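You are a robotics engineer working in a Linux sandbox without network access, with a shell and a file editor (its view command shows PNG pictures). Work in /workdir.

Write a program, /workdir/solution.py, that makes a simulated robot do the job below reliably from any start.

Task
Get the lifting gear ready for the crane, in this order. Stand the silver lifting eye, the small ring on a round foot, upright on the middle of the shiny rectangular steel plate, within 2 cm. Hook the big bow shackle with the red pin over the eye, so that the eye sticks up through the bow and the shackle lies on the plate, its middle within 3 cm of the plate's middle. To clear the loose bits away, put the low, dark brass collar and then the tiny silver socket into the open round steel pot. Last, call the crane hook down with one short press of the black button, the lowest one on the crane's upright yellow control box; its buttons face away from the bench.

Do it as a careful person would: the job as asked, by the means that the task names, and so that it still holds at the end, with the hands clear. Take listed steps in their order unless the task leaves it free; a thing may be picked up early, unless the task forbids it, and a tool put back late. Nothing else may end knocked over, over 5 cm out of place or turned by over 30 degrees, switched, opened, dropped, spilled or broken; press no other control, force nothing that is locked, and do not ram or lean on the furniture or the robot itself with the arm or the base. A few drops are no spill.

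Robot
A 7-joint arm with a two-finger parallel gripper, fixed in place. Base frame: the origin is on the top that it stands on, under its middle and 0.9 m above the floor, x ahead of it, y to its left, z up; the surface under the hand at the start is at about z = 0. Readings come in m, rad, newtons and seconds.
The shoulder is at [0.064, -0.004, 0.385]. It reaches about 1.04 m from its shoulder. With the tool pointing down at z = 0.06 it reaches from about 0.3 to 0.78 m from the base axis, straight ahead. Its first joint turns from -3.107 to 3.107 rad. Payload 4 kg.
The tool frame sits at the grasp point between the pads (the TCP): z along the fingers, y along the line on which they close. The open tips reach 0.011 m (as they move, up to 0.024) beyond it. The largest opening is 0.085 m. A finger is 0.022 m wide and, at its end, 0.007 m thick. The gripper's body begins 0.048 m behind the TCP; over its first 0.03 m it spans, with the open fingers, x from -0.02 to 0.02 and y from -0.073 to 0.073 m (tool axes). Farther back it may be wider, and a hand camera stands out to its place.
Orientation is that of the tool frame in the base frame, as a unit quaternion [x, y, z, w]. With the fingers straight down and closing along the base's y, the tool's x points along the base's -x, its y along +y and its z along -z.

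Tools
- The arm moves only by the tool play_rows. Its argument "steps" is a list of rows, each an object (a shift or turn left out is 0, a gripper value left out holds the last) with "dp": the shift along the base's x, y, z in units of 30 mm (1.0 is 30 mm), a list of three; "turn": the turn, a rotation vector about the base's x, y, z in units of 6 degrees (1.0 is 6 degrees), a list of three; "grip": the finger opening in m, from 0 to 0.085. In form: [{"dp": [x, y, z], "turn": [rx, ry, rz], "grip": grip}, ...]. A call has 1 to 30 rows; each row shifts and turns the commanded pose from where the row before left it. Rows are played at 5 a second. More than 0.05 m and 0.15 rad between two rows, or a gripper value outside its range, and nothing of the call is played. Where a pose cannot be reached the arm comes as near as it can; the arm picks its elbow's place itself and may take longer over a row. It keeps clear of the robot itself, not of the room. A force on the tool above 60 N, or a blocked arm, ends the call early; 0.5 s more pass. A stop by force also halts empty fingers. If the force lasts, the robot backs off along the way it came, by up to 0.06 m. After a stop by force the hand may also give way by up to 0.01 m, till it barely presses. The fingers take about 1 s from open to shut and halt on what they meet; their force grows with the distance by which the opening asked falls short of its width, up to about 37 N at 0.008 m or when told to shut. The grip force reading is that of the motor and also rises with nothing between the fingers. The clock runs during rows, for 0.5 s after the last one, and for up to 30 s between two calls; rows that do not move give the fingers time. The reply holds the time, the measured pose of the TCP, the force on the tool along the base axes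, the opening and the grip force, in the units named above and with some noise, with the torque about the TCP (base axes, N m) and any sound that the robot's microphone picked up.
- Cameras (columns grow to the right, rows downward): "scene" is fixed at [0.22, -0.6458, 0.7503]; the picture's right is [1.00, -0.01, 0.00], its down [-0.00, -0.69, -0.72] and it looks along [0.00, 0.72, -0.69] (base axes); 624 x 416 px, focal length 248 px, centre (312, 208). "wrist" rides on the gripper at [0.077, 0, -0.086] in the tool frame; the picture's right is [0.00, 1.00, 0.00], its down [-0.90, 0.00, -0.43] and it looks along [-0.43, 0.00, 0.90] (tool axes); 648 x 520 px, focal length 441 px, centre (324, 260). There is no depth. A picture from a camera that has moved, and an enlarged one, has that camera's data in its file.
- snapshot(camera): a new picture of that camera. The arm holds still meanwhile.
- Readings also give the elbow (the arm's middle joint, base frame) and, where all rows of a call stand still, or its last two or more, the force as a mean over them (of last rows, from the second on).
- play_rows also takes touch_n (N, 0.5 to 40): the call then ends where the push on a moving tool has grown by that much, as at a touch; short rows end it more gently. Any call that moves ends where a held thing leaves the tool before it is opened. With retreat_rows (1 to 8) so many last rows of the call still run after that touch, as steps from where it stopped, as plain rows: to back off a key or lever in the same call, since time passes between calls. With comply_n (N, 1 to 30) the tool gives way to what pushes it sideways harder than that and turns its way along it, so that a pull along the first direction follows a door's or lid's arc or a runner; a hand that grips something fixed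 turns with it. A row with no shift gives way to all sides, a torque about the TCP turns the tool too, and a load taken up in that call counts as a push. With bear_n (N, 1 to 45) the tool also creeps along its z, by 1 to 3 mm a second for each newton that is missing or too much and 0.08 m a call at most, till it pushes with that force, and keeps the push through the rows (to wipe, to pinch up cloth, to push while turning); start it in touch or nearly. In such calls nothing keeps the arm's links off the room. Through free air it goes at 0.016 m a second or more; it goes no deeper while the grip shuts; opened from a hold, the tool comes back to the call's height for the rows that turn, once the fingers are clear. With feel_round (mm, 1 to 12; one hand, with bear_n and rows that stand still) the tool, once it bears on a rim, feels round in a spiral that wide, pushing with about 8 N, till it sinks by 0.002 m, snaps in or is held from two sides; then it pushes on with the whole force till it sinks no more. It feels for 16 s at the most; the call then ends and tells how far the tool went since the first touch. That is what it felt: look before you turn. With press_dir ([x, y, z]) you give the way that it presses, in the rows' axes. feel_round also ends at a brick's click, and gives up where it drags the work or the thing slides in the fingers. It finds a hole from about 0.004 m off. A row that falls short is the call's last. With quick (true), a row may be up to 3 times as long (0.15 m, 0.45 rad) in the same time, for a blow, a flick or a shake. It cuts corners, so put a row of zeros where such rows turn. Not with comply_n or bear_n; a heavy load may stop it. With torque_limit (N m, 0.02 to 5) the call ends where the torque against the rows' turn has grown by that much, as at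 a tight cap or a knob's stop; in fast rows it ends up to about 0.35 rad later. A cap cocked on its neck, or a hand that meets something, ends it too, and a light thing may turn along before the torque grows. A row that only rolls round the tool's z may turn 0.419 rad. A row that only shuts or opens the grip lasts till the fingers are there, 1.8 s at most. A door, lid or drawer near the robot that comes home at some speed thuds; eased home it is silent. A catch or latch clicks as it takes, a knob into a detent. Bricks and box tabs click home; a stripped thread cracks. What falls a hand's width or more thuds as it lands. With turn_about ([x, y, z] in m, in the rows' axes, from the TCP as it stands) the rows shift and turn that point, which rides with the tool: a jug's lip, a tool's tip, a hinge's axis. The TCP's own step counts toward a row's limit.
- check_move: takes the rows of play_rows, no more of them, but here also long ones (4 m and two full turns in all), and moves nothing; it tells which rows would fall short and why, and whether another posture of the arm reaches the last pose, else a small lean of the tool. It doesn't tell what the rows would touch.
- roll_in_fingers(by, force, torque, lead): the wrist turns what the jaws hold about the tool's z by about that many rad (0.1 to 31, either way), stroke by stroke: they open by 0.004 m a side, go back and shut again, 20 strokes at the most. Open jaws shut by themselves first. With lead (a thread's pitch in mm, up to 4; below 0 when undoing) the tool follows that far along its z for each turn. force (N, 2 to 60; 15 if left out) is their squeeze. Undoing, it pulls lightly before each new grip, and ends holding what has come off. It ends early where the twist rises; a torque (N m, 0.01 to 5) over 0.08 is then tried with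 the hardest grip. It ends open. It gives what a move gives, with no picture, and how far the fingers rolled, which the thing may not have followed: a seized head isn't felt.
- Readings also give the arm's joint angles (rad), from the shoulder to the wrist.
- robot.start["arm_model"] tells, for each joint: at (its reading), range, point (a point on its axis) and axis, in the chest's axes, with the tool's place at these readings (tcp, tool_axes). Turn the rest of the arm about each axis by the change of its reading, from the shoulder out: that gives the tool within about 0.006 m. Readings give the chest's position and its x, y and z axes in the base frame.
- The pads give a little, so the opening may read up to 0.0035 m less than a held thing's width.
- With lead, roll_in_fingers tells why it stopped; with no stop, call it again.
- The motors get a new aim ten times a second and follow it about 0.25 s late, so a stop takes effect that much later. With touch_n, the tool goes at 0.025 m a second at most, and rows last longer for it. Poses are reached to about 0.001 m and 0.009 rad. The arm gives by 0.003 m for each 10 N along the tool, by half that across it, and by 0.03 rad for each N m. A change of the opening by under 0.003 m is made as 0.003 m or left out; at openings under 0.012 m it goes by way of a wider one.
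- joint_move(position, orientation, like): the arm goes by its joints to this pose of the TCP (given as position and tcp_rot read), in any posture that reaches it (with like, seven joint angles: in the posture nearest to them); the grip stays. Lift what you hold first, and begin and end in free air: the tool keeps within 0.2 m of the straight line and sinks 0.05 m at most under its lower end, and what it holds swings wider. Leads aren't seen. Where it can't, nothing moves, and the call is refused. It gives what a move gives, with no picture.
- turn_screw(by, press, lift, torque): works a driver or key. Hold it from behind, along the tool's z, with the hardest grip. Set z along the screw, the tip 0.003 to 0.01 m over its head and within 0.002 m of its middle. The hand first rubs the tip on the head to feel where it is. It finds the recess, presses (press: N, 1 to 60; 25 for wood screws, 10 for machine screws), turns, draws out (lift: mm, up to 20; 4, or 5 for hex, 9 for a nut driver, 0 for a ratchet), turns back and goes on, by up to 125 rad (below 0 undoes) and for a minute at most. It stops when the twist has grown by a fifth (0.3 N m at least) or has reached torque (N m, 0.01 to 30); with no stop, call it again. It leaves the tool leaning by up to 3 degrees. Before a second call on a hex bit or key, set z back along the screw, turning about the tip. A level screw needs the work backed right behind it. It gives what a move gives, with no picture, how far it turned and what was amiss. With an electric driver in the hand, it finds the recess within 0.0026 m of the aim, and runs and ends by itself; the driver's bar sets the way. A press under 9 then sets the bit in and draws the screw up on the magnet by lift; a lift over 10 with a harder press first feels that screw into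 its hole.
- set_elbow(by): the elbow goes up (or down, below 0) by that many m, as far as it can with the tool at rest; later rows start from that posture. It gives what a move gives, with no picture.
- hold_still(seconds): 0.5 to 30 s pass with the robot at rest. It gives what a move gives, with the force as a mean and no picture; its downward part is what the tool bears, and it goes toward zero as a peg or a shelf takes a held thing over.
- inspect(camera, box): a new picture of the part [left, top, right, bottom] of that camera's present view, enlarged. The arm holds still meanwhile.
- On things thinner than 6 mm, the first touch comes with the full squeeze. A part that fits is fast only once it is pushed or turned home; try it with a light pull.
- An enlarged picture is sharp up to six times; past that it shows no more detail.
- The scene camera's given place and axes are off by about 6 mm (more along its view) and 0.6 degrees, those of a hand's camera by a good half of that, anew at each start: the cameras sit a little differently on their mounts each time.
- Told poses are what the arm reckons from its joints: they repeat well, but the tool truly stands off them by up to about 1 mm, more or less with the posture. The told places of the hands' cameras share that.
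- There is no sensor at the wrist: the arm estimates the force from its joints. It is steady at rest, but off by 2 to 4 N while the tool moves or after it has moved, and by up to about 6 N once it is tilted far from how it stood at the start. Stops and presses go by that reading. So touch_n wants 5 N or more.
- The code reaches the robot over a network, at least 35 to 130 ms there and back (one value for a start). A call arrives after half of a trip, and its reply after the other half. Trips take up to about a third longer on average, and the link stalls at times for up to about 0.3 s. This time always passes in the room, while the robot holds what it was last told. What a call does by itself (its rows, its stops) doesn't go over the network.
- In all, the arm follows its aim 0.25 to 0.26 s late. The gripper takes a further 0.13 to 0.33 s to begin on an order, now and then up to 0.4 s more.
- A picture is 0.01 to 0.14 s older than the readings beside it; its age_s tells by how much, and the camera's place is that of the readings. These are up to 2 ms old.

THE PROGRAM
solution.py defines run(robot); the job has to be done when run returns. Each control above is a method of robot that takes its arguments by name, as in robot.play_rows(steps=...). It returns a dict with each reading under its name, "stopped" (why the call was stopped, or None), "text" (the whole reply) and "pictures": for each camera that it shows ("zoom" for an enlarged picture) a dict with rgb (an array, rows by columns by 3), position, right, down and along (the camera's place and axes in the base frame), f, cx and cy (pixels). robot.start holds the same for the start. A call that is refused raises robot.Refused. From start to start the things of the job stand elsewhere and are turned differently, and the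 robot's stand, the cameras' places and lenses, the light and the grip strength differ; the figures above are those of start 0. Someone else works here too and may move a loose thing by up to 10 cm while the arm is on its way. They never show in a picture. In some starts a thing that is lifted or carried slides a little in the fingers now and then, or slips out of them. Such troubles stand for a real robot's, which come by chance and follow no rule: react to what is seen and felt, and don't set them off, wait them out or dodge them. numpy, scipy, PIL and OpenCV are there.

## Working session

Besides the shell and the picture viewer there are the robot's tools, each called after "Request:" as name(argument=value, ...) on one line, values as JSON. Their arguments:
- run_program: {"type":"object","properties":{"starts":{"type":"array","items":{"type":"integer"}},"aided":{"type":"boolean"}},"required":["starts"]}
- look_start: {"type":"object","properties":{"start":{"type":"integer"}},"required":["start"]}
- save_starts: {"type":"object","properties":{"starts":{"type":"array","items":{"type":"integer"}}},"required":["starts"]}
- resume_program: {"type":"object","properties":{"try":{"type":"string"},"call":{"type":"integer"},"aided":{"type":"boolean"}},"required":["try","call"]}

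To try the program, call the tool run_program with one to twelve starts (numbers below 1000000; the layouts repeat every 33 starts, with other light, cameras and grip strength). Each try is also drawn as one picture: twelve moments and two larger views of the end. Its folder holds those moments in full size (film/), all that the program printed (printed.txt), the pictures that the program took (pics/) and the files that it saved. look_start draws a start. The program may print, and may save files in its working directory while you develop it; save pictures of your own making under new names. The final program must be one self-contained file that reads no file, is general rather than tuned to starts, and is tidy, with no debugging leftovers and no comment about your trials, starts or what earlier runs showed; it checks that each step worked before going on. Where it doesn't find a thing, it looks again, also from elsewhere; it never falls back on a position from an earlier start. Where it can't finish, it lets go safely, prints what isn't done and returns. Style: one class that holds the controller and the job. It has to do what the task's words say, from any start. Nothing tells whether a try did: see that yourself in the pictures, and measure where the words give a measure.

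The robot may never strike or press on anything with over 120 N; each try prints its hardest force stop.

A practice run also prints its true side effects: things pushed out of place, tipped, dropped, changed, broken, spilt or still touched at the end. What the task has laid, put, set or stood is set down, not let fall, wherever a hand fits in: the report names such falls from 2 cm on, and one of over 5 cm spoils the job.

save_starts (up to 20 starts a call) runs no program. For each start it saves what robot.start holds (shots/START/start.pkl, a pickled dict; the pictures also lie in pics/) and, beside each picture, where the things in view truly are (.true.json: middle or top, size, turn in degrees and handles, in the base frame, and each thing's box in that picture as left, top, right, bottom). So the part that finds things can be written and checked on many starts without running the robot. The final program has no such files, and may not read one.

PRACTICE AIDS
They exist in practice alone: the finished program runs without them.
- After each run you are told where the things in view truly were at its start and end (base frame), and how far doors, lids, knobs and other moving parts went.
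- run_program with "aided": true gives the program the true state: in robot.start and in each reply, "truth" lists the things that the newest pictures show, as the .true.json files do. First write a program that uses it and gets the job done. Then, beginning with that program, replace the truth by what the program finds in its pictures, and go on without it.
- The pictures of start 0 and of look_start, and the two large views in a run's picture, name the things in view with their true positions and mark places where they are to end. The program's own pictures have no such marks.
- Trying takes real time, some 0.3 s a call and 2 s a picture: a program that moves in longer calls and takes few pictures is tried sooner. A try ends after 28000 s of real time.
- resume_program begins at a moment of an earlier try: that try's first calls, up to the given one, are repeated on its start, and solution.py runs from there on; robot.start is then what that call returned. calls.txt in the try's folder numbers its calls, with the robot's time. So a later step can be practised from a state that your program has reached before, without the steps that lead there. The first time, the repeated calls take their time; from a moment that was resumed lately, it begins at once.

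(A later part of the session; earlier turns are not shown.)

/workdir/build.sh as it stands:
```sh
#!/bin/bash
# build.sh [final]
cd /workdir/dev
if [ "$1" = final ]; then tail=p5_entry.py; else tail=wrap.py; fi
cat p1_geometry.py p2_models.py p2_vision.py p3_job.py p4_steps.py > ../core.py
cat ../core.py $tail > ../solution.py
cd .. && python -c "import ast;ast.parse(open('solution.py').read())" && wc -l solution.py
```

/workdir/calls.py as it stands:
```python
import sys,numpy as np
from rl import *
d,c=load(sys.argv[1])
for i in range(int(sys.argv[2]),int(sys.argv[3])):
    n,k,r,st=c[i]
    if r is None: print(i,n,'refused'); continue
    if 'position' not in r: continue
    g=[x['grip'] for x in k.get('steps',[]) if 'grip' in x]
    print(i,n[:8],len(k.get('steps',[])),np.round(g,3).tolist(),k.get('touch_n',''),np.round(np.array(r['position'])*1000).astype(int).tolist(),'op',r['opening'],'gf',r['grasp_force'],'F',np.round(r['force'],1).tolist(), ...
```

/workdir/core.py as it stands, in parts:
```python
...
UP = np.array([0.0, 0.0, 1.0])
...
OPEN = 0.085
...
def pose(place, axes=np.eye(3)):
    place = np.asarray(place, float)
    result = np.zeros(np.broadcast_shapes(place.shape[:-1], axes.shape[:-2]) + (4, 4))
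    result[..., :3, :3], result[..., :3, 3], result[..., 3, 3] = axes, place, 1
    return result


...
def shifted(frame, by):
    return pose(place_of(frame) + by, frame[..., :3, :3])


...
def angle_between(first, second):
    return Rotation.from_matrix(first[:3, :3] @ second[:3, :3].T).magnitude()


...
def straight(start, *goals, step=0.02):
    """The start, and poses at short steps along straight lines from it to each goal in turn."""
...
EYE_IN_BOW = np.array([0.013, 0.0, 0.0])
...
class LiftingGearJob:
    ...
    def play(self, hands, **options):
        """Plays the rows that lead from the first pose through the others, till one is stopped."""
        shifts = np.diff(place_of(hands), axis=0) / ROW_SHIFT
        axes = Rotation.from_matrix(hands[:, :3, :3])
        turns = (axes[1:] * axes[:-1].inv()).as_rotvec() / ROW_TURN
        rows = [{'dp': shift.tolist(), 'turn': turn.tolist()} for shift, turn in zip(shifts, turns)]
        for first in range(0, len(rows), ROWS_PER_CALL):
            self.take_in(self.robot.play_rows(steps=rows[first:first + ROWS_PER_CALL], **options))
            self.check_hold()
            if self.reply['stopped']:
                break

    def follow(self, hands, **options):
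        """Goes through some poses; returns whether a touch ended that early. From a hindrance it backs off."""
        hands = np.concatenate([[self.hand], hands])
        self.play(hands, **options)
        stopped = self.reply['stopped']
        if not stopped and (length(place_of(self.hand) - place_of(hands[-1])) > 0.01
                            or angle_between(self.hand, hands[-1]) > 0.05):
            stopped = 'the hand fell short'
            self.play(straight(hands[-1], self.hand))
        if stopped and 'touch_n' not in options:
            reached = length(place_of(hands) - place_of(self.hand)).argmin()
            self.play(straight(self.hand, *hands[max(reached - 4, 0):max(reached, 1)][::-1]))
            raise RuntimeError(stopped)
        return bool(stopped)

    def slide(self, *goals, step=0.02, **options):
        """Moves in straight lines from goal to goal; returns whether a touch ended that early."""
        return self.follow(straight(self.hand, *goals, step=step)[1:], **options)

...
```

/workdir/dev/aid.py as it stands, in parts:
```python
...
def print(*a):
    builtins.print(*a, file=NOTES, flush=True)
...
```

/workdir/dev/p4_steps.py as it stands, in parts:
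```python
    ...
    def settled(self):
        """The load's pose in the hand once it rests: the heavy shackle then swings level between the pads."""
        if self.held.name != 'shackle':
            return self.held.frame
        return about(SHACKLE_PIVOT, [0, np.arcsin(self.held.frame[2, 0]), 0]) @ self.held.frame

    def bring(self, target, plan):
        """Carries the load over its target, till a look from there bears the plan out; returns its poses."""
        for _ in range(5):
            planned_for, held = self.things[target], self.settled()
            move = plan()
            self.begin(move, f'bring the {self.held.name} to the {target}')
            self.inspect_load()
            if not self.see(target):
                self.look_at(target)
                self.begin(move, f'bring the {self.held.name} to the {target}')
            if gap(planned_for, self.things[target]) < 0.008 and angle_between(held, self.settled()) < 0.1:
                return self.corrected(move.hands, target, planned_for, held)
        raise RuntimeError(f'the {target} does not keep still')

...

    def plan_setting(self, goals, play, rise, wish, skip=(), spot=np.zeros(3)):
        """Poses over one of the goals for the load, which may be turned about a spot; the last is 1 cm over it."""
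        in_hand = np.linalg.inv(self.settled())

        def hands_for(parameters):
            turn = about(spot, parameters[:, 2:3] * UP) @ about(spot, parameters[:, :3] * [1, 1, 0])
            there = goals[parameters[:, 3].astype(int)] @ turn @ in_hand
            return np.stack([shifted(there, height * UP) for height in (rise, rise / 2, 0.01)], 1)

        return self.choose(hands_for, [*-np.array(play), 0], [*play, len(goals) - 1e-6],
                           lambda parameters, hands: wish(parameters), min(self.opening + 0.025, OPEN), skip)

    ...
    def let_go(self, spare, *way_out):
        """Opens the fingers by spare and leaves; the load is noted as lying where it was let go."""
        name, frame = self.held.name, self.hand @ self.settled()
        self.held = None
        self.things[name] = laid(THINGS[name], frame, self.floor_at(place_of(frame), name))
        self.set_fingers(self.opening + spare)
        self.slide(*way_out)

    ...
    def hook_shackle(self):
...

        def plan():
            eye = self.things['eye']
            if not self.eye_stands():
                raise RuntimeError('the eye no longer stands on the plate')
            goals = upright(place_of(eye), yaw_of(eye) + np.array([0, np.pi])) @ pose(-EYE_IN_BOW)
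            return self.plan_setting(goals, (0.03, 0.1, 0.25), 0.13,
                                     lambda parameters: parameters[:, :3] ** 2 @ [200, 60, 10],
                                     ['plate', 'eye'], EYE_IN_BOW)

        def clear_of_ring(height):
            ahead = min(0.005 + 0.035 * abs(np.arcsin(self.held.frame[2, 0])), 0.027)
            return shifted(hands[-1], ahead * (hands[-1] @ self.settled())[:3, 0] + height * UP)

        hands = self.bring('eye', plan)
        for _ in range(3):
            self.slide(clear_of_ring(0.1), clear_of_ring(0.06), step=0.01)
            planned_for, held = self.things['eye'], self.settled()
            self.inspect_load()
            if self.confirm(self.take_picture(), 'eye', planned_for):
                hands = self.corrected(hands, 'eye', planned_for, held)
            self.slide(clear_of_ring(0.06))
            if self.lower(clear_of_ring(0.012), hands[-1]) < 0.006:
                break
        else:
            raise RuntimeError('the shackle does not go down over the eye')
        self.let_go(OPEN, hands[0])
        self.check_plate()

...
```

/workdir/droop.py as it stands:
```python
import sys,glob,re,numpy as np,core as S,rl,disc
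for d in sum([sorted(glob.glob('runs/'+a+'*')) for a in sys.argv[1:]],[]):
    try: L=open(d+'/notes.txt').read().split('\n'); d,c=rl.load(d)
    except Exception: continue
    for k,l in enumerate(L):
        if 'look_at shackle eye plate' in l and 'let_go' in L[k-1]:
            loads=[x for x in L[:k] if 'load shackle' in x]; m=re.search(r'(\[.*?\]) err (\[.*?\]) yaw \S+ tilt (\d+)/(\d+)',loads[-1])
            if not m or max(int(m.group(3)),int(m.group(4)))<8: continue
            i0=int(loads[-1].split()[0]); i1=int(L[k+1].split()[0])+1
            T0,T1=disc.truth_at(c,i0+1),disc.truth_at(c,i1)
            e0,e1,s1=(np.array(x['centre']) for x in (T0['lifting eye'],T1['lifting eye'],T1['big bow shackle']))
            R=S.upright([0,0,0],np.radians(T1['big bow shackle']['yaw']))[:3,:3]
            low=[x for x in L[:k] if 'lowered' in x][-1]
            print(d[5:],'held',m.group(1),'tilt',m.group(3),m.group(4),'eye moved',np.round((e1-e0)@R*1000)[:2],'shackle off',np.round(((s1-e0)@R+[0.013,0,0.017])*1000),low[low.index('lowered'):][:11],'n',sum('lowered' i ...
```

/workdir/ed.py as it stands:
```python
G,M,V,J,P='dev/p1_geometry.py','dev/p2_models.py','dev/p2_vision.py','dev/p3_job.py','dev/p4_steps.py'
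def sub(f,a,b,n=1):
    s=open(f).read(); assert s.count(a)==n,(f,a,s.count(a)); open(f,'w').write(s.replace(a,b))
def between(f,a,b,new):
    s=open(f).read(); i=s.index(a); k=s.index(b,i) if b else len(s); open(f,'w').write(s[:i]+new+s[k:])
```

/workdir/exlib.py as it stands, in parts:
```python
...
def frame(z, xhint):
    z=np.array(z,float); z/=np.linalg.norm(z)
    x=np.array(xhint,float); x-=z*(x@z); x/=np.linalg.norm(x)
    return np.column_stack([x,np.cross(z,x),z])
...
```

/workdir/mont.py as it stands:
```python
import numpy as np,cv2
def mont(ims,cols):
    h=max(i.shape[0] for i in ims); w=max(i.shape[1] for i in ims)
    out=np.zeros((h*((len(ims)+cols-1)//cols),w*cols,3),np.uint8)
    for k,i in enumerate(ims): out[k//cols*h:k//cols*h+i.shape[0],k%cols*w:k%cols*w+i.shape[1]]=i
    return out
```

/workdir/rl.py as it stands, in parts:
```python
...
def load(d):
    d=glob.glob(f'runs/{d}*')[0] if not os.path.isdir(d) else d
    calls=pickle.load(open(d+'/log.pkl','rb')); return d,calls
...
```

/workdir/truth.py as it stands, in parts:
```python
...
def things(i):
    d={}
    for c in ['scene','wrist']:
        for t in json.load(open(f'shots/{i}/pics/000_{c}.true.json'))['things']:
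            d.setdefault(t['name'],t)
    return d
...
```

```bash
cd /workdir; sed -n '/^ 61 /,/^148 /p' runs/032_start151/notes.txt | cut -c1-150 | sed -n 1,70p; python calls.py runs/032_start151 88 116; python - <<'E'
import rl,numpy as np
d,c=rl.load('032_start151')
for i in range(89,103):
    n,k,r,st=c[i]
    if 'joint angles' in r: print(i,n,np.round(r['joint angles'],2).tolist(),np.round(r['tcp_rot'],3).tolist(),[np.round(np.sum([s['dp'] for s in k['steps']],0)*30,1)] if 'steps' in k else '', r['text'][:160].replace('\n',' '))
E
```

```text
 61 t94 c19   confirm shackle True 0.83/0.83   err [-1, -1, 0] yaw -0 tilt 0/3
 61 t94 c23   NO PLAN plan_grasp
 61 t94 c23 draw_out_shackle
 61 t94 c24   plan draw_out_shackle [0.05, 0.03, 0.16]
 61 t94 c24 drag shackle
 61 t94 c24 grasp shackle
 62 t99 c25   plan plan_grasp [0.0, 0.01, 0.0, 6.95]
 64 t102 c25   confirm shackle True 0.82/0.82   err [0, -2, 0] yaw -0 tilt 0/3
 67 t105 c25   confirm shackle True 0.79/0.79   err [0, -2, 0] yaw -0 tilt 0/3
 69 t109 c26   plan drag [0.05, 0.03, 0.15]
 70 t113 c26 let_go
 73 t118 c26 hook_shackle
 73 t118 c26 look_at shackle
 76 t120 c26   confirm shackle True 0.52/0.85   err [-1, -1, 0] yaw -0 tilt 0/3
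 76 t120 c27   plan plan_grasp [0.0, -0.01, -0.02, 0.85]
 76 t120 c27 grasp shackle
 77 t122 c28   plan plan_grasp [0.0, -0.01, -0.02, 0.36]
 80 t130 c28   confirm shackle True 0.81/0.81   err [0, 1, 0] yaw -0 tilt 0/3
 83 t132 c28   confirm shackle True 0.83/0.83   err [0, 1, 0] yaw -0 tilt 0/3
 88 t141 c29   load shackle 0.30/0.55/0.72/0.71 [17, -2, 28] err [-1, 3, -1] yaw -1 tilt 26/37 op 0.0749
 88 t141 c29 bring eye
 88 t141 c29   plan plan_setting [0.01, -0.02, 0.03, 0.3]
 91 t151 c30   load shackle 0.68/0.75/0.55/0.79 [19, -2, 26] err [-2, 0, 1] yaw 0 tilt 31/36 op 0.0749
 93 t151 c31   confirm eye True 0.68/0.68/0.63/0.26/0.29/0.58/0.55/0.37/0.33   err [-2, 0, 0] yaw -0 tilt 0/0
 95 t154 c31   load shackle 0.81/0.81/0.55/0.79 [19, -2, 26] err [-2, 0, 0] yaw 1 tilt 31/36 op 0.0749
 97 t154 c31   confirm eye True 0.76/0.76   err [-2, 0, 0] yaw 0 tilt 0/0
100 t158 c31   lowered 117 [-0.4, 0.7, -14.5]
102 t161 c31   load shackle 0.80/0.80/0.51/0.80 [19, -2, 26] err [-2, 0, 1] yaw 0 tilt 31/36 op 0.0749
104 t161 c31   confirm eye True 0.77/0.77   err [-2, 0, 0] yaw 0 tilt 0/0
107 t164 c31   lowered 132 [-0.5, -0.9, -14.1]
109 t167 c32   load shackle 0.81/0.81/0.50/0.79 [19, -2, 26] err [-2, 0, 1] yaw 0 tilt 31/36 op 0.0749
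111 t167 c32   confirm eye True 0.77/0.77   err [-2, 0, 0] yaw 0 tilt 0/0
114 t171 c32   lowered 118 [0.2, -0.4, -13.6]
114 t171 c32 SETBACK the shackle does not go down over the eye
114 t171 c32 recover
116 t173 c32 put_aside
116 t173 c32   plan plan_setting [-0.0, -0.01, -0.01, 217.18]
119 t181 c33 stopped stopped in row 8: the force on the tool changed by [-0.3, -1.7, -11.3]
119 t183 c33   lowered 2 [-0.3, -1.7, -11.3]
119 t183 c33 let_go
121 t185 c33 hook_shackle
121 t185 c33 look_at shackle
124 t187 c33   confirm shackle True 0.82/0.82   err [-2, 0, 0] yaw 0 tilt 0/3
124 t187 c34   plan plan_grasp [-0.0, 0.0, 0.0, 0.91]
124 t187 c34 grasp shackle
125 t189 c35   plan plan_grasp [-0.0, 0.0, -0.0, 0.53]
127 t192 c35   confirm shackle True 0.80/0.80   err [-1, -1, 0] yaw -0 tilt 0/3
130 t194 c35   confirm shackle True 0.81/0.81   err [-1, -1, 0] yaw -0 tilt 0/3
135 t204 c35   load shackle 0.79/0.68/0.80/0.37 [26, 0, 17] err [-1, 0, 0] yaw -0 tilt 0/3 op 0.0752
135 t204 c35 bring eye
135 t204 c36   plan plan_setting [0.0, -0.0, 0.0, 0.05]
137 t208 c37   load shackle 0.76/0.76/0.76/0.38 [26, 0, 17] err [-1, 1, 0] yaw 0 tilt 0/4 op 0.0752
139 t208 c38   confirm eye True 0.65/0.65/0.68/0.32/0.32/0.57/0.58/0.34/0.38   err [-2, 0, 0] yaw -0 tilt 0/0
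141 t212 c38   load shackle 0.77/0.60/0.77/0.34 [26, 0, 17] err [-1, 0, -1] yaw 0 tilt 0/4 op 0.0752
143 t212 c38   confirm eye True 0.73/0.73   err [-2, 0, 0] yaw 0 tilt 0/0
146 t216 c38 stopped stopped in row 9: the force on the tool changed by [0.0, 0.5, -12.4]
146 t218 c38   lowered 0 [0.0, 0.5, -12.4]
146 t218 c38 let_go
148 t222 c38 look_at shackle eye plate
89 play_row 30 []  [324, 15, 157] op 0.0749 gf 20.1 F [0.1, -0.8, -14.7]  
90 play_row 4 []  [311, -28, 172] op 0.0749 gf 20.1 F [0.4, 0.2, -13.8]  
94 play_row 9 []  [303, -7, 108] op 0.0749 gf 20.5 F [-0.5, -0.3, -12.2]  
98 play_row 1 []  [303, -8, 109] op 0.0749 gf 20.3 F [-0.8, 0.5, -13.8]  
99 play_row 11 [] 15 [303, -8, 101] op 0.0749 gf 20.8 F [0.0, -0.4, -11.7]  
100 play_row 3 []  [295, 15, 155] op 0.0749 gf 20.4 F [-0.4, 0.7, -14.5]  
101 play_row 8 []  [303, -7, 108] op 0.0749 gf 20.6 F [-1.1, 0.3, -12.3]  
105 play_row 1 []  [303, -7, 108] op 0.0749 gf 20.1 F [0.8, 0.9, -12.9]  
106 play_row 11 [] 15 [303, -7, 108] op 0.0749 gf 20.3 F [0.8, 0.9, -12.9]  
107 play_row 4 []  [296, 15, 170] op 0.0749 gf 20.6 F [-0.5, -0.9, -14.1]  
108 play_row 9 []  [302, -7, 108] op 0.0749 gf 20.4 F [0.1, -0.6, -12.3]  
112 play_row 1 []  [303, -8, 108] op 0.0749 gf 20.4 F [-0.5, -0.3, -13.5]  
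113 play_row 11 [] 15 [304, -8, 102] op 0.0749 gf 20.5 F [-1.1, -0.5, -14.6]  
114 play_row 3 []  [296, 15, 156] op 0.0749 gf 20.3 F [0.2, -0.4, -13.6]  
115 hold_sti 0 []  [296, 15, 155] op 0.0749 gf 21.0 F [0.0, -0.2, -13.5]  
89 play_rows [-0.18, 0.45, -0.23, 2.41, 0.16, 0.3, 1.46] [0.686, 0.727, 0.016, -0.021] [array([ 118. , -305.3,   44.7])] time: 149.2 position: [0.3235, 0.0154, 0.157] tcp_rot: [0.686, 0.727, 0.016, -0.021] force: [0.1, -0.8, -14.7] torque: [-0.07, 0.0, -0.13] opening: 0.0749 grasp
90 play_rows [-0.41, 0.38, -0.32, 2.44, 0.28, 0.33, 1.76] [0.577, 0.816, 0.016, -0.001] [array([-13.4, -44. ,  15.6])] time: 150.7 position: [0.311, -0.0283, 0.1724] tcp_rot: [0.577, 0.816, 0.016, -0.001] force: [0.4, 0.2, -13.8] torque: [-0.22, -0.11, 0.08] opening: 0.0749 gras
94 play_rows [-0.1, 0.6, -0.04, 2.53, 0.38, 0.0, 1.61] [0.57, 0.822, 0.013, -0.002] [array([ -8.9,  20.9, -64.2])] time: 154.5 position: [0.3032, -0.0071, 0.108] tcp_rot: [0.57, 0.822, 0.013, -0.002] force: [-0.5, -0.3, -12.2] torque: [-0.21, 0.03, 0.1] opening: 0.0749 grasp
98 play_rows [-0.13, 0.6, -0.06, 2.52, 0.38, 0.01, 1.61] [0.574, 0.819, 0.015, -0.007] [array([-1.2, -0.4,  0.2])] time: 155.9 position: [0.3028, -0.0079, 0.1086] tcp_rot: [0.574, 0.819, 0.015, -0.007] force: [-0.8, 0.5, -13.8] torque: [-0.23, -0.11, 0.14] opening: 0.0749 gr
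99 play_rows [-0.1, 0.63, -0.04, 2.53, 0.38, -0.02, 1.61] [0.574, 0.819, 0.014, -0.006] [array([  7.9, -22.8, -60.9])] time: 156.9 position: [0.3028, -0.0076, 0.1013] tcp_rot: [0.574, 0.819, 0.014, -0.006] force: [0.0, -0.4, -11.7] torque: [-0.09, -0.16, -0.1] opening: 0.0749 gr
100 play_rows [-0.13, 0.42, -0.18, 2.51, 0.18, 0.23, 1.71] [0.574, 0.819, 0.013, -0.01] [array([-7.9, 23.1, 53.6])] time: 158.1 position: [0.2954, 0.0154, 0.1551] tcp_rot: [0.574, 0.819, 0.013, -0.01] force: [-0.4, 0.7, -14.5] torque: [-0.32, -0.22, -0.15] opening: 0.0749 gra
101 play_rows [-0.11, 0.6, -0.05, 2.53, -0.02, -0.0, 2.01] [0.574, 0.819, 0.015, -0.004] [array([  6.6, -22.9, -46.9])] time: 160.6 position: [0.3028, -0.0069, 0.108] tcp_rot: [0.574, 0.819, 0.015, -0.004] force: [-1.1, 0.3, -12.3] torque: [-0.26, -0.17, -0.01] opening: 0.0749 gr
```

```bash
cd /workdir; python - <<'E'
import rl,numpy as np,glob,pickle,core as S
from scipy.spatial.transform import Rotation
d,c=rl.load('032_start151')
for i in (94,99,100,106,107): print(i,c[i][2]['text'][-520:].replace('\n',' | '),'\n',[k for k in c[i][2] if k not in('position','text')],'\n')
# all calls in the logs that ended far from where their rows led, without a stop
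n=0
for d in sorted(glob.glob('runs/0[123]*')):
    try: c=pickle.load(open(d+'/log.pkl','rb'))
    except Exception: continue
    last=None
    for i,(name,k,r,st) in enumerate(c):
        if r is None or 'position' not in r: continue
        if name=='play_rows' and last is not None and not r['stopped']:
            want=np.sum([s.get('dp',[0,0,0]) for s in k['steps']],0)*0.03; got=np.array(r['position'])-last
            if np.linalg.norm(want-got)>0.009: print(d[5:],i,'touch' if 'touch_n' in k else '',len(k['steps']),np.round(want*1000),np.round(got*1000),'dt %.1f'%(r['time']-t)); n+=1
        last=np.array(r['position']); t=r['time']
print(n)
E
```

```text
94 time: 154.5 | position: [0.3032, -0.0071, 0.108] | tcp_rot: [0.57, 0.822, 0.013, -0.002] | force: [-0.5, -0.3, -12.2] | torque: [-0.21, 0.03, 0.1] | opening: 0.0749 | grasp_force: 20.5 | joint angles: [-0.101, 0.602, -0.045, 2.531, 0.38, 0.0, 1.613] | elbow: [0.2961, -0.0301, 0.7319] | joints allow a turn about the tool's z of: [6.283, -2.793] | chest position: [0.0, -0.0001, 0.3849] | chest axes: [[1.0, 0.0, -0.0001], [0.0, 1.0, 0.0], [0.0001, 0.0, 1.0]] 
 ['stopped', 'time', 'tcp_rot', 'force', 'torque', 'opening', 'grasp_force', 'joint angles', 'elbow', "joints allow a turn about the tool's z of", 'chest position', 'chest axes', 'truth', 'pictures'] 

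99 0.574, 0.819, 0.014, -0.006] | force: [0.0, -0.4, -11.7] | torque: [-0.09, -0.16, -0.1] | opening: 0.0749 | grasp_force: 20.8 | joint angles: [-0.105, 0.63, -0.038, 2.529, 0.382, -0.023, 1.611] | elbow: [0.306, -0.0311, 0.725] | out of reach, approached as far as the arm can: row 2 (row 2: joint 4 at its end (1 is at the shoulder); short by 0.008 m and 0.017 rad) | joints allow a turn about the tool's z of: [6.283, -2.443] | chest position: [0.0, -0.0001, 0.3849] | chest axes: [[1.0, 0.0, -0.0001], [0.0, 1.0, 0.0], [0.0001, 0.0, 1.0]] 
 ['stopped', 'time', 'tcp_rot', 'force', 'torque', 'opening', 'grasp_force', 'joint angles', 'elbow', 'out of reach, approached as far as the arm can', "joints allow a turn about the tool's z of", 'chest position', 'chest axes', 'truth', 'pictures'] 

100 time: 158.1 | position: [0.2954, 0.0154, 0.1551] | tcp_rot: [0.574, 0.819, 0.013, -0.01] | force: [-0.4, 0.7, -14.5] | torque: [-0.32, -0.22, -0.15] | opening: 0.0749 | grasp_force: 20.4 | joint angles: [-0.126, 0.417, -0.18, 2.506, 0.175, 0.227, 1.709] | elbow: [0.2282, -0.0272, 0.7701] | joints allow a turn about the tool's z of: [5.934, -2.618] | chest position: [0.0, -0.0001, 0.3849] | chest axes: [[1.0, 0.0, -0.0001], [0.0, 1.0, 0.0], [0.0001, 0.0, 1.0]] 
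 ['stopped', 'time', 'tcp_rot', 'force', 'torque', 'opening', 'grasp_force', 'joint angles', 'elbow', "joints allow a turn about the tool's z of", 'chest position', 'chest axes', 'truth', 'pictures'] 

106 ot: [0.574, 0.819, 0.014, -0.004] | force: [0.8, 0.9, -12.9] | torque: [-0.31, 0.1, 0.0] | opening: 0.0749 | grasp_force: 20.3 | joint angles: [-0.11, 0.602, -0.052, 2.531, -0.021, 0.002, 2.007] | elbow: [0.296, -0.0321, 0.7319] | out of reach, approached as far as the arm can: row 1 (row 1: joint 4 at its end (1 is at the shoulder); short by 0.008 m and 0.0 rad) | joints allow a turn about the tool's z of: [6.283, -4.014] | chest position: [0.0, -0.0001, 0.3849] | chest axes: [[1.0, 0.0, -0.0001], [0.0, 1.0, 0.0], [0.0001, 0.0, 1.0]] 
 ['stopped', 'time', 'tcp_rot', 'force', 'torque', 'opening', 'grasp_force', 'joint angles', 'elbow', 'out of reach, approached as far as the arm can', "joints allow a turn about the tool's z of", 'chest position', 'chest axes', 'truth', 'pictures'] 

107 time: 164.3 | position: [0.2958, 0.0152, 0.1697] | tcp_rot: [0.574, 0.819, 0.014, -0.004] | force: [-0.5, -0.9, -14.1] | torque: [-0.03, -0.28, -0.2] | opening: 0.0749 | grasp_force: 20.6 | joint angles: [-0.026, 0.349, -0.059, 2.505, -0.03, 0.278, 1.92] | elbow: [0.2032, -0.0091, 0.78] | joints allow a turn about the tool's z of: [6.109, -2.618] | chest position: [0.0, -0.0001, 0.3849] | chest axes: [[1.0, 0.0, -0.0001], [0.0, 1.0, 0.0], [0.0001, 0.0, 1.0]] 
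 ['stopped', 'time', 'tcp_rot', 'force', 'torque', 'opening', 'grasp_force', 'joint angles', 'elbow', "joints allow a turn about the tool's z of", 'chest position', 'chest axes', 'truth', 'pictures'] 
Traceback (most recent call last):
  File "<stdin>", line 11, in <module>
ValueError: too many values to unpack (expected 4)
```

```bash
cd /workdir; python - <<'E'
import numpy as np,glob,pickle
n=0
for d in sorted(glob.glob('runs/0[0123]*')):
    try: c=pickle.load(open(d+'/log.pkl','rb'))
    except Exception: continue
    last=None
    for i,x in enumerate(c):
        name,k,r=x[:3]
        if r is None or 'position' not in r: continue
        o=r.get('out of reach, approached as far as the arm can')
        if name=='play_rows' and last is not None and not r['stopped']:
            want=np.sum([s.get('dp',[0,0,0]) for s in k['steps']],0)*0.03; got=np.array(r['position'])-last
            if np.linalg.norm(want-got)>0.009 or o: print(d[5:],i,'touch' if 'touch_n' in k else '',len(k['steps']),np.round(want*1000),np.round(got*1000),'dt %.1f'%(r['time']-t),str(o)[:110]); n+=1
        last=np.array(r['position']); t=r['time']
print(n)
E
```

```text
Traceback (most recent call last):
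  File "<stdin>", line 8, in <module>
KeyError: slice(None, 3, None)
```

```bash
cd /workdir; python - <<'E'
import numpy as np,glob,pickle
n=0
for d in sorted(glob.glob('runs/0[0123]*')):
    try: c=pickle.load(open(d+'/log.pkl','rb')); c[0][2]['position']
    except Exception: continue
    last=None
    for i,x in enumerate(c):
        name,k,r=x[:3]
        if r is None or 'position' not in r: continue
        o=r.get('out of reach, approached as far as the arm can')
        if name=='play_rows' and last is not None and not r['stopped']:
            want=np.sum([s.get('dp',[0,0,0]) for s in k['steps']],0)*0.03; got=np.array(r['position'])-last
            if np.linalg.norm(want-got)>0.009 or o: print(d[5:],i,'touch' if 'touch_n' in k else '',len(k['steps']),np.round(want*1000),np.round(got*1000),'dt %.1f'%(r['time']-t),str(o)[:130]); n+=1
        last=np.array(r['position']); t=r['time']
print(n)
E
```

```text
014_start1 23  19 [ 112.  270. -103.] [115. 264. -89.] dt 5.6 None
014_start1 25  5 [-39.   8.  90.] [-42.  15.  76.] dt 2.3 None
014_start1 30  9 [  41.  208. -102.] [ 46. 200. -85.] dt 3.2 None
014_start1 33  6 [-90.  12.  87.] [-93.  20.  69.] dt 3.4 None
014_start1 38  7 [ 107.  -74. -116.] [  94.  -76. -111.] dt 2.8 None
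015_start1 327 touch 6 [ -0. -10.   0.] [-1. -1. -1.] dt 2.6 None
017_start14 350  3 [  3.  -0. -44.] [  1.  -1. -36.] dt 1.4 row 3 (row 3: joint 4 at its end (1 is at the shoulder); short by 0.008 m and 0.017 rad)
020_start100 72  3 [ -5.   8. -47.] [ -3.   7. -39.] dt 1.3 row 3 (row 3: joint 3, 4 at its end (1 is at the shoulder); short by 0.008 m and 0.035 rad)
023_start2021 442  27 [-649. -459.    4.] [-473. -394.   60.] dt 10.0 row 21 (row 21: joint 1 at its end (1 is at the shoulder); short by 0.02 m and 0.017 rad)
032_start151 99 touch 11 [  8. -23. -61.] [ 0.  0. -7.] dt 1.0 row 2 (row 2: joint 4 at its end (1 is at the shoulder); short by 0.008 m and 0.017 rad)
032_start151 106 touch 11 [  8. -23. -61.] [-0.  0.  0.] dt 0.7 row 1 (row 1: joint 4 at its end (1 is at the shoulder); short by 0.008 m and 0.0 rad)
032_start151 113 touch 11 [  8. -22. -61.] [ 1.  1. -7.] dt 1.1 row 2 (row 2: joint 4 at its end (1 is at the shoulder); short by 0.007 m and 0.0 rad)
12
```

```bash
cd /workdir; python - <<'E'
from ed import *
sub(J,"""            if self.reply['stopped']:
                break
""","""            if self.reply['stopped'] or 'out of reach' in self.reply['text']:
                break
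""")
sub(J,"""            stopped = 'the hand fell short'
            self.play(straight(hands[-1], self.hand))
""","""            stopped = 'the hand fell short'
            if 'out of reach' not in self.reply['text']:
                self.play(straight(hands[-1], self.hand))
""")
sub(P,"""            planned_for, held = self.things[target], self.settled()
            move = plan()
""","""            planned_for, hanging, held = self.things[target], self.held.frame, self.settled()
            move = plan()
""")
sub(P,"angle_between(held, self.settled()) < 0.1:","angle_between(hanging, self.held.frame) < 0.1:")
sub(P,'''    def plan_setting(self, goals, play, rise, wish, skip=(), spot=np.zeros(3)):
        """Poses over one of the goals for the load, which may be turned about a spot; the last is 1 cm over it."""
''','''    def plan_setting(self, goals, play, rise, wish, skip=(), spot=np.zeros(3), ahead=0.0):
        """Poses over one of the goals for the load, which may be turned about a spot.

        The first two lie ahead of the goal, along its x; the last is 1 cm over it.
        """
''')
sub(P,"""            there = goals[parameters[:, 3].astype(int)] @ turn @ in_hand
            return np.stack([shifted(there, height * UP) for height in (rise, rise / 2, 0.01)], 1)
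""","""            there = goals[parameters[:, 3].astype(int)] @ turn
            return np.stack([shifted(there @ pose([along, 0, 0]) @ in_hand, height * UP)
                             for along, height in ((ahead, rise), (ahead, rise / 2), (0, rise / 2), (0, 0.01))], 1)
""")
sub(P,"""        def plan():
            eye = self.things['eye']
""",'''        def ahead():
            """How far ahead of its goal the shackle comes down, so that a drooping bow clears the ring."""
            return min(0.005 + 0.035 * abs(np.arcsin(self.held.frame[2, 0])), 0.027)

        def plan():
            eye = self.things['eye']
''')
sub(P,"['plate', 'eye'], EYE_IN_BOW)","['plate', 'eye'], EYE_IN_BOW, ahead())")
sub(P,"""            ahead = min(0.005 + 0.035 * abs(np.arcsin(self.held.frame[2, 0])), 0.027)
            return shifted(hands[-1], ahead * (hands[-1]""","""            return shifted(hands[-1], ahead() * (hands[-1]""")
sub(P,"self.slide(clear_of_ring(0.1), clear_of_ring(0.06), step=0.01)","self.slide(clear_of_ring(0.06), step=0.01)")
sub(P,"self.let_go(OPEN, hands[0])","self.let_go(OPEN, hands[-2], hands[0])")
E
./build.sh; awk 'length>120' core.py; sed -n '/    def bring/,/def lower/p' dev/p4_steps.py; sed -n '/def hook_shackle/,/def check_plate/p' dev/p4_steps.py
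```

```text
1749 solution.py
    def bring(self, target, plan):
        """Carries the load over its target, till a look from there bears the plan out; returns its poses."""
        for _ in range(5):
            planned_for, hanging, held = self.things[target], self.held.frame, self.settled()
            move = plan()
            self.begin(move, f'bring the {self.held.name} to the {target}')
            self.inspect_load()
            if not self.see(target):
                self.look_at(target)
                self.begin(move, f'bring the {self.held.name} to the {target}')
            if gap(planned_for, self.things[target]) < 0.008 and angle_between(hanging, self.held.frame) < 0.1:
                return self.corrected(move.hands, target, planned_for, held)
        raise RuntimeError(f'the {target} does not keep still')

    def corrected(self, hands, target, planned_for, held):
        """Planned poses, shifted by what the target and the load in the fingers have moved since."""
        slid = hands[-1, :3, :3] @ (place_of(self.settled()) - place_of(held))
        return shifted(hands, (place_of(self.things[target]) - place_of(planned_for)) * [1, 1, 0] - slid)

    def plan_setting(self, goals, play, rise, wish, skip=(), spot=np.zeros(3), ahead=0.0):
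        """Poses over one of the goals for the load, which may be turned about a spot.

        The first two lie ahead of the goal, along its x; the last is 1 cm over it.
        """
        in_hand = np.linalg.inv(self.settled())

        def hands_for(parameters):
            turn = about(spot, parameters[:, 2:3] * UP) @ about(spot, parameters[:, :3] * [1, 1, 0])
            there = goals[parameters[:, 3].astype(int)] @ turn
            return np.stack([shifted(there @ pose([along, 0, 0]) @ in_hand, height * UP)
                             for along, height in ((ahead, rise), (ahead, rise / 2), (0, rise / 2), (0, 0.01))], 1)

        return self.choose(hands_for, [*-np.array(play), 0], [*play, len(goals) - 1e-6],
                           lambda parameters, hands: wish(parameters), min(self.opening + 0.025, OPEN), skip)

    def lower(self, *hands):
    def hook_shackle(self):
        if abs(wrapped(yaw_of(self.things['eye']) - yaw_of(self.things['plate']), np.pi)) > 0.45:
            return self.stand_eye()
        self.look_at('shackle')
        if self.needs_room('shackle'):
            return self.draw_out_shackle()
        self.pick('shackle')

        def ahead():
            """How far ahead of its goal the shackle comes down, so that a drooping bow clears the ring."""
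            return min(0.005 + 0.035 * abs(np.arcsin(self.held.frame[2, 0])), 0.027)

        def plan():
            eye = self.things['eye']
            if not self.eye_stands():
                raise RuntimeError('the eye no longer stands on the plate')
            goals = upright(place_of(eye), yaw_of(eye) + np.array([0, np.pi])) @ pose(-EYE_IN_BOW)
            return self.plan_setting(goals, (0.03, 0.1, 0.25), 0.13,
                                     lambda parameters: parameters[:, :3] ** 2 @ [200, 60, 10],
                                     ['plate', 'eye'], EYE_IN_BOW, ahead())

        def clear_of_ring(height):
            return shifted(hands[-1], ahead() * (hands[-1] @ self.settled())[:3, 0] + height * UP)

        hands = self.bring('eye', plan)
        for _ in range(3):
            self.slide(clear_of_ring(0.06), step=0.01)
            planned_for, held = self.things['eye'], self.settled()
            self.inspect_load()
            if self.confirm(self.take_picture(), 'eye', planned_for):
                hands = self.corrected(hands, 'eye', planned_for, held)
            self.slide(clear_of_ring(0.06))
            if self.lower(clear_of_ring(0.012), hands[-1]) < 0.006:
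                break
        else:
            raise RuntimeError('the shackle does not go down over the eye')
        self.let_go(OPEN, hands[-2], hands[0])
        self.check_plate()

    def check_plate(self):
```

Request:
run_program(starts=[151,3309,3319,3342,3352,2101], aided=true)

```text
start 151: the program ran to its end; ended at 288 s after 195 calls; force stops 0; side effects: none; picture: runs/033_start151/film.png
truly, at the start (base frame, m): lifting eye middle [0.33, 0.299, 0.031], turned 80.0 degrees; jig plate middle [0.297, 0.008, 0.01], turned 108.0 degrees; big bow shackle middle [0.179, 0.261, 0.014], turned -45.0 degrees; brass collar middle [0.431, 0.53, 0.01], turned -65.0 degrees; oil pot middle [0.471, 0.151, 0.04], turned -125.0 degrees; socket middle [0.574, 0.434, 0.014], turned -17.0 degrees; crane hoist down button middle [0.743, 0.116, 0.16], slid to -0.0 (shut 0.0, open 0.005); micrometer middle [0.227, 0.43, 0.008], turned 42.0 degrees; wire brush middle [-0.035, 0.46, 0.02], turned 45.0 degrees; paste tin middle [0.205, 0.672, 0.035], turned 42.0 degrees; hand file middle [0.0, 0.283, 0.011], turned 42.0 degrees
truly, at the end (base frame, m): lifting eye middle [0.298, 0.009, 0.051], turned 108.0 degrees; jig plate middle [0.297, 0.008, 0.01], turned 108.0 degrees; big bow shackle middle [0.302, -0.002, 0.034], turned 109.0 degrees; oil pot middle [0.471, 0.153, 0.04], turned -125.0 degrees; crane hoist down button middle [0.743, 0.116, 0.16], slid to -0.0 (shut 0.0, open 0.005); crane hoist up button middle [0.743, 0.116, 0.23], slid to -0.0 (shut 0.0, open 0.005); crane emergency stop middle [0.762, 0.098, 0.31], slid to 0.0 (shut 0.0, open 0.012)
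truly, parts that move: crane hoist down button slides from 0 (shut) to 5 (open) mm: -0 at the start, -0 to -0 on the way, -0 at the end; crane hoist up button slides from 0 (shut) to 5 (open) mm: -0 at the start, -0 to -0 on the way, -0 at the end; crane emergency stop slides from 0 (shut) to 12 (open) mm: 0 at the start, 0 to 0 on the way, 0 at the end; dot marker stylus slides from 0 (shut) to 58 (open) mm: 0 at the start, 0 to 0 on the way, 0 at the end; dot marker mark button slides from 0 (shut) to 5 (open) mm: -0 at the start, -0 to -0 on the way, -0 at the end; dot marker power switch turns from 0 (shut) to 90 (open) degrees: 0 at the start, 0 to 0 on the way, 0 at the end; main bench gauge drawer slides from 0 (shut) to 400 (open) mm: 0 at the start, 0 to 0 on the way, 0 at the end; main bench drill drawer slides from 0 (shut) to 400 (open) mm: 0 at the start, 0 to 0 on the way, 0 at the end

start 3309: the program ran to its end; ended at 294 s after 194 calls; force stops 0; side effects: none; picture: runs/033_start3309/film.png
truly, at the start (base frame, m): lifting eye middle [0.519, -0.113, 0.031], turned -163.0 degrees; jig plate middle [0.19, -0.201, 0.01], turned 88.0 degrees; big bow shackle middle [0.372, -0.038, 0.014], turned -90.0 degrees; brass collar middle [0.596, 0.081, 0.01], turned 108.0 degrees; oil pot middle [0.693, -0.223, 0.04], turned -142.0 degrees; socket middle [0.815, -0.264, 0.014], turned 20.0 degrees; crane hoist down button middle [0.558, -0.494, 0.16], slid to -0.0 (shut 0.0, open 0.005); crane emergency stop middle [0.558, -0.52, 0.31], slid to 0.0 (shut 0.0, open 0.012); crane hoist up button middle [0.558, -0.494, 0.23], slid to -0.0 (shut 0.0, open 0.005)
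truly, at the end (base frame, m): lifting eye middle [0.191, -0.199, 0.051], turned 87.0 degrees; jig plate middle [0.19, -0.201, 0.01], turned 88.0 degrees; big bow shackle middle [0.191, -0.21, 0.035], turned 87.0 degrees; oil pot middle [0.691, -0.222, 0.04], turned -141.0 degrees; socket middle [0.705, -0.221, 0.02], turned 155.0 degrees; crane hoist down button middle [0.558, -0.494, 0.16], slid to -0.0 (shut 0.0, open 0.005); crane hoist up button middle [0.558, -0.494, 0.23], slid to -0.0 (shut 0.0, open 0.005); crane emergency stop middle [0.558, -0.52, 0.31], slid to 0.0 (shut 0.0, open 0.012)
truly, parts that move: crane hoist down button slides from 0 (shut) to 5 (open) mm: -0 at the start, -0 to -0 on the way, -0 at the end; crane emergency stop slides from 0 (shut) to 12 (open) mm: 0 at the start, 0 to 0 on the way, 0 at the end; crane hoist up button slides from 0 (shut) to 5 (open) mm: -0 at the start, -0 to -0 on the way, -0 at the end; dot marker mark button slides from 0 (shut) to 5 (open) mm: -0 at the start, -0 to -0 on the way, -0 at the end; dot marker stylus slides from 0 (shut) to 58 (open) mm: 0 at the start, 0 to 0 on the way, 0 at the end; dot marker power switch turns from 0 (shut) to 90 (open) degrees: 0 at the start, 0 to 0 on the way, 0 at the end; main bench gauge drawer slides from 0 (shut) to 400 (open) mm: 0 at the start, 0 to 0 on the way, 0 at the end; main bench drill drawer slides from 0 (shut) to 400 (open) mm: 0 at the start, 0 to 0 on the way, 0 at the end

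start 3319: the program ran to its end; ended at 330 s after 204 calls; force stops 0; side effects: none; picture: runs/033_start3319/film.png
truly, at the start (base frame, m): lifting eye middle [0.33, 0.299, 0.031], turned 80.0 degrees; jig plate middle [0.297, 0.008, 0.01], turned 108.0 degrees; big bow shackle middle [0.179, 0.261, 0.014], turned -45.0 degrees; brass collar middle [0.431, 0.53, 0.01], turned -65.0 degrees; oil pot middle [0.471, 0.151, 0.04], turned -125.0 degrees; socket middle [0.574, 0.434, 0.014], turned -17.0 degrees; crane hoist down button middle [0.743, 0.116, 0.16], slid to -0.0 (shut 0.0, open 0.005); crane emergency stop middle [0.762, 0.098, 0.31], slid to 0.0 (shut 0.0, open 0.012); crane hoist up button middle [0.743, 0.116, 0.23], slid to -0.0 (shut 0.0, open 0.005)
truly, at the end (base frame, m): lifting eye middle [0.297, 0.009, 0.051], turned -72.0 degrees; jig plate middle [0.297, 0.008, 0.01], turned 108.0 degrees; big bow shackle middle [0.301, -0.004, 0.034], turned 110.0 degrees; oil pot middle [0.471, 0.151, 0.04], turned -124.0 degrees; crane hoist down button middle [0.743, 0.116, 0.16], slid to -0.0 (shut 0.0, open 0.005); crane hoist up button middle [0.743, 0.116, 0.23], slid to -0.0 (shut 0.0, open 0.005); crane emergency stop middle [0.762, 0.098, 0.31], slid to 0.0 (shut 0.0, open 0.012)
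truly, parts that move: crane hoist down button slides from 0 (shut) to 5 (open) mm: -0 at the start, -0 to -0 on the way, -0 at the end; crane emergency stop slides from 0 (shut) to 12 (open) mm: 0 at the start, 0 to 0 on the way, 0 at the end; crane hoist up button slides from 0 (shut) to 5 (open) mm: -0 at the start, -0 to -0 on the way, -0 at the end; dot marker stylus slides from 0 (shut) to 58 (open) mm: 0 at the start, 0 to 0 on the way, 0 at the end; dot marker power switch turns from 0 (shut) to 90 (open) degrees: 0 at the start, 0 to 0 on the way, 0 at the end; dot marker mark button slides from 0 (shut) to 5 (open) mm: -0 at the start, -0 to -0 on the way, -0 at the end; main bench gauge drawer slides from 0 (shut) to 400 (open) mm: 0 at the start, 0 to 0 on the way, 0 at the end; main bench drill drawer slides from 0 (shut) to 400 (open) mm: 0 at the start, 0 to 0 on the way, 0 at the end

start 3342: the program ran to its end; ended at 261 s after 163 calls; force stops 0; side effects: none; picture: runs/033_start3342/film.png
truly, at the start (base frame, m): lifting eye middle [0.519, -0.113, 0.031], turned -163.0 degrees; jig plate middle [0.19, -0.201, 0.01], turned 88.0 degrees; big bow shackle middle [0.372, -0.038, 0.014], turned -90.0 degrees; brass collar middle [0.596, 0.081, 0.01], turned 108.0 degrees; oil pot middle [0.693, -0.223, 0.04], turned -142.0 degrees; socket middle [0.815, -0.264, 0.014], turned 20.0 degrees; crane hoist down button middle [0.558, -0.494, 0.16], slid to -0.0 (shut 0.0, open 0.005); crane emergency stop middle [0.558, -0.52, 0.31], slid to 0.0 (shut 0.0, open 0.012); crane hoist up button middle [0.558, -0.494, 0.23], slid to -0.0 (shut 0.0, open 0.005)
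truly, at the end (base frame, m): lifting eye middle [0.192, -0.199, 0.051], turned 87.0 degrees; jig plate middle [0.19, -0.201, 0.01], turned 88.0 degrees; big bow shackle middle [0.192, -0.211, 0.034], turned 87.0 degrees; oil pot middle [0.693, -0.224, 0.04], turned -142.0 degrees; socket middle [0.701, -0.204, 0.02], turned -117.0 degrees; crane hoist down button middle [0.558, -0.494, 0.16], slid to -0.0 (shut 0.0, open 0.005); crane hoist up button middle [0.558, -0.494, 0.23], slid to -0.0 (shut 0.0, open 0.005); crane emergency stop middle [0.558, -0.52, 0.31], slid to 0.0 (shut 0.0, open 0.012)
truly, parts that move: crane hoist down button slides from 0 (shut) to 5 (open) mm: -0 at the start, -0 to -0 on the way, -0 at the end; crane emergency stop slides from 0 (shut) to 12 (open) mm: 0 at the start, 0 to 0 on the way, 0 at the end; crane hoist up button slides from 0 (shut) to 5 (open) mm: -0 at the start, -0 to -0 on the way, -0 at the end; dot marker mark button slides from 0 (shut) to 5 (open) mm: -0 at the start, -0 to -0 on the way, -0 at the end; dot marker stylus slides from 0 (shut) to 58 (open) mm: 0 at the start, 0 to 0 on the way, 0 at the end; dot marker power switch turns from 0 (shut) to 90 (open) degrees: 0 at the start, 0 to 0 on the way, 0 at the end; main bench gauge drawer slides from 0 (shut) to 400 (open) mm: 0 at the start, 0 to 0 on the way, 0 at the end; main bench drill drawer slides from 0 (shut) to 400 (open) mm: 0 at the start, 0 to 0 on the way, 0 at the end

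start 3352: the program ran to its end; ended at 287 s after 183 calls; force stops 0; side effects: none; picture: runs/033_start3352/film.png
truly, at the start (base frame, m): lifting eye middle [0.33, 0.299, 0.031], turned 80.0 degrees; jig plate middle [0.297, 0.008, 0.01], turned 108.0 degrees; big bow shackle middle [0.179, 0.261, 0.014], turned -45.0 degrees; brass collar middle [0.431, 0.53, 0.01], turned -65.0 degrees; oil pot middle [0.471, 0.151, 0.04], turned -125.0 degrees; socket middle [0.574, 0.434, 0.014], turned -17.0 degrees; crane hoist down button middle [0.743, 0.116, 0.16], slid to -0.0 (shut 0.0, open 0.005); micrometer middle [0.227, 0.43, 0.008], turned 42.0 degrees; wire brush middle [-0.035, 0.46, 0.02], turned 45.0 degrees; paste tin middle [0.205, 0.672, 0.035], turned 42.0 degrees
truly, at the end (base frame, m): lifting eye middle [0.298, 0.008, 0.051], turned -71.0 degrees; jig plate middle [0.297, 0.008, 0.01], turned 108.0 degrees; big bow shackle middle [0.303, -0.004, 0.034], turned 110.0 degrees; oil pot middle [0.472, 0.152, 0.04], turned -125.0 degrees; crane hoist down button middle [0.743, 0.116, 0.16], slid to -0.0 (shut 0.0, open 0.005); crane hoist up button middle [0.743, 0.116, 0.23], slid to -0.0 (shut 0.0, open 0.005)
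truly, parts that move: crane hoist down button slides from 0 (shut) to 5 (open) mm: -0 at the start, -0 to -0 on the way, -0 at the end; crane hoist up button slides from 0 (shut) to 5 (open) mm: -0 at the start, -0 to -0 on the way, -0 at the end; crane emergency stop slides from 0 (shut) to 12 (open) mm: 0 at the start, 0 to 0 on the way, 0 at the end; dot marker stylus slides from 0 (shut) to 58 (open) mm: 0 at the start, 0 to 0 on the way, 0 at the end; dot marker mark button slides from 0 (shut) to 5 (open) mm: -0 at the start, -0 to -0 on the way, -0 at the end; dot marker power switch turns from 0 (shut) to 90 (open) degrees: 0 at the start, 0 to 0 on the way, 0 at the end; main bench gauge drawer slides from 0 (shut) to 400 (open) mm: 0 at the start, 0 to 0 on the way, 0 at the end; main bench drill drawer slides from 0 (shut) to 400 (open) mm: 0 at the start, 0 to 0 on the way, 0 at the end

start 2101: the program ran to its end; ended at 278 s after 182 calls; force stops 0; side effects: none; picture: runs/033_start2101/film.png
truly, at the start (base frame, m): lifting eye middle [0.523, -0.056, 0.031], turned 156.0 degrees; jig plate middle [0.37, -0.2, 0.01], turned 160.0 degrees; big bow shackle middle [0.317, -0.001, 0.014], turned -90.0 degrees; brass collar middle [0.753, -0.079, 0.01], turned -76.0 degrees; oil pot middle [0.818, -0.242, 0.04], turned 175.0 degrees; socket middle [0.804, -0.143, 0.014], turned 96.0 degrees; crane hoist down button middle [0.558, -0.494, 0.16], slid to -0.0 (shut 0.0, open 0.005); crane hoist up button middle [0.558, -0.494, 0.23], slid to -0.0 (shut 0.0, open 0.005); crane emergency stop middle [0.558, -0.52, 0.31], slid to 0.0 (shut 0.0, open 0.012)
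truly, at the end (base frame, m): lifting eye middle [0.368, -0.201, 0.051], turned 160.0 degrees; jig plate middle [0.37, -0.2, 0.01], turned 160.0 degrees; big bow shackle middle [0.38, -0.206, 0.034], turned 160.0 degrees; brass collar middle [0.836, -0.239, 0.016], turned 158.0 degrees; oil pot middle [0.82, -0.243, 0.04], turned 175.0 degrees; crane hoist down button middle [0.558, -0.494, 0.16], slid to -0.0 (shut 0.0, open 0.005); crane hoist up button middle [0.558, -0.494, 0.23], slid to -0.0 (shut 0.0, open 0.005); crane emergency stop middle [0.558, -0.52, 0.31], slid to 0.0 (shut 0.0, open 0.012)
truly, parts that move: crane hoist down button slides from 0 (shut) to 5 (open) mm: -0 at the start, -0 to -0 on the way, -0 at the end; crane hoist up button slides from 0 (shut) to 5 (open) mm: -0 at the start, -0 to -0 on the way, -0 at the end; crane emergency stop slides from 0 (shut) to 12 (open) mm: 0 at the start, 0 to 0 on the way, 0 at the end; dot marker mark button slides from 0 (shut) to 5 (open) mm: -0 at the start, -0 to -0 on the way, -0 at the end; dot marker stylus slides from 0 (shut) to 58 (open) mm: 0 at the start, 0 to 0 on the way, 0 at the end; dot marker power switch turns from 0 (shut) to 90 (open) degrees: 0 at the start, 0 to 0 on the way, 0 at the end; demagnetiser power switch turns from 0 (shut) to 90 (open) degrees: 90 at the start, 90 to 90 on the way, 90 at the end
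```

```bash
cd /workdir; export OMP_NUM_THREADS=1; python droop.py 033; for d in runs/033_*; do echo == $d; grep -E "SETBACK|NO PLAN|TRAVEL|END|REFUSED|lowered|plan_setting" $d/notes.txt | cut -c1-110; done
```

```text
033_start151 held [18, -2, 25] tilt 29 34 eye moved [0. 0.] shackle off [ 1. -0.  0.] lowered 2 [ n 1
033_start2101 held [18, 0, 23] tilt 30 34 eye moved [0. 0.] shackle off [0. 1. 0.] lowered 1 [ n 1
033_start3309 held [16, -2, 34] tilt 27 42 eye moved [0. 0.] shackle off [ 2. -1.  1.] lowered -3  n 1
033_start3319 held [19, 0, 25] tilt 31 35 eye moved [0. 0.] shackle off [-1.  1.  0.] lowered 2 [ n 1
== runs/033_start151
 48 t73 c19   plan plan_setting [0.04, -0.0, -0.01, 0.12]
 52 t86 c20   lowered 0 [-0.1, -1.2, -3.9]
 61 t96 c25   NO PLAN plan_grasp
 88 t144 c31   plan plan_setting [0.02, -0.04, 0.04, 0.98]
100 t163 c32   lowered 2 [-0.7, -0.2, -12.0]
195 t288 c49 END [np.True_, np.True_, np.True_, np.True_, True, True]
== runs/033_start2101
 46 t65 c15   plan plan_setting [0.0, 0.0, 0.0, 1.0]
 50 t76 c15   lowered 0 [-2.2, 1.6, -1.7]
 68 t105 c18 SETBACK the shackle slipped out of the fingers
 88 t133 c25   plan plan_setting [0.0, -0.0, 0.0, 0.99]
 92 t140 c26   plan plan_setting [0.0, 0.0, 0.0, 1.0]
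103 t152 c27   lowered 1 [-2.3, -0.5, -10.7]
182 t278 c42 END [np.True_, np.True_, np.True_, np.True_, True, True]
== runs/033_start3309
 79 t113 c27   plan plan_setting [-0.0, -0.0, 0.0, 1.25]
 83 t127 c27   lowered 5 [-1.7, 0.1, -2.5]
103 t155 c31   plan plan_setting [0.0, -0.0, -0.0, 1.19]
115 t175 c32   lowered -3 [-3.5, 1.2, 0.2]
194 t294 c46 END [np.True_, np.True_, np.True_, np.True_, True, True]
== runs/033_start3319
 41 t68 c16   plan plan_setting [-0.02, 0.01, 0.01, 1.18]
 46 t84 c17   lowered 1 [-0.1, 0.7, -0.8]
 55 t98 c22   NO PLAN plan_grasp
 81 t145 c28   plan plan_setting [0.01, -0.02, 0.02, 1.58]
 86 t155 c30   plan plan_setting [0.01, -0.02, 0.02, 1.56]
 97 t170 c30   lowered 2 [-0.4, 0.6, -9.5]
120 t200 c34 SETBACK the collar slipped out of the fingers
204 t330 c48 END [np.True_, np.True_, np.True_, np.True_, True, True]
== runs/033_start3342
 47 t75 c15   plan plan_setting [-0.01, 0.02, -0.01, 1.45]
 51 t89 c15   lowered 1 [-0.2, 1.1, -3.5]
 71 t119 c19   plan plan_setting [0.0, -0.0, -0.0, 1.26]
 83 t140 c21   lowered 0 [-2.2, 2.3, -13.4]
163 t260 c34 END [np.True_, np.True_, np.True_, np.True_, True, True]
== runs/033_start3352
 51 t80 c20   plan plan_setting [-0.01, 0.0, 0.02, 1.25]
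 56 t98 c20   lowered 0 [-0.9, 1.1, -2.5]
 65 t109 c25   NO PLAN plan_grasp
 92 t156 c31   plan plan_setting [0.0, -0.0, 0.0, 1.49]
104 t176 c34   lowered 0 [0.5, 2.0, -12.5]
183 t287 c47 END [np.True_, np.True_, np.True_, np.True_, True, True]
```

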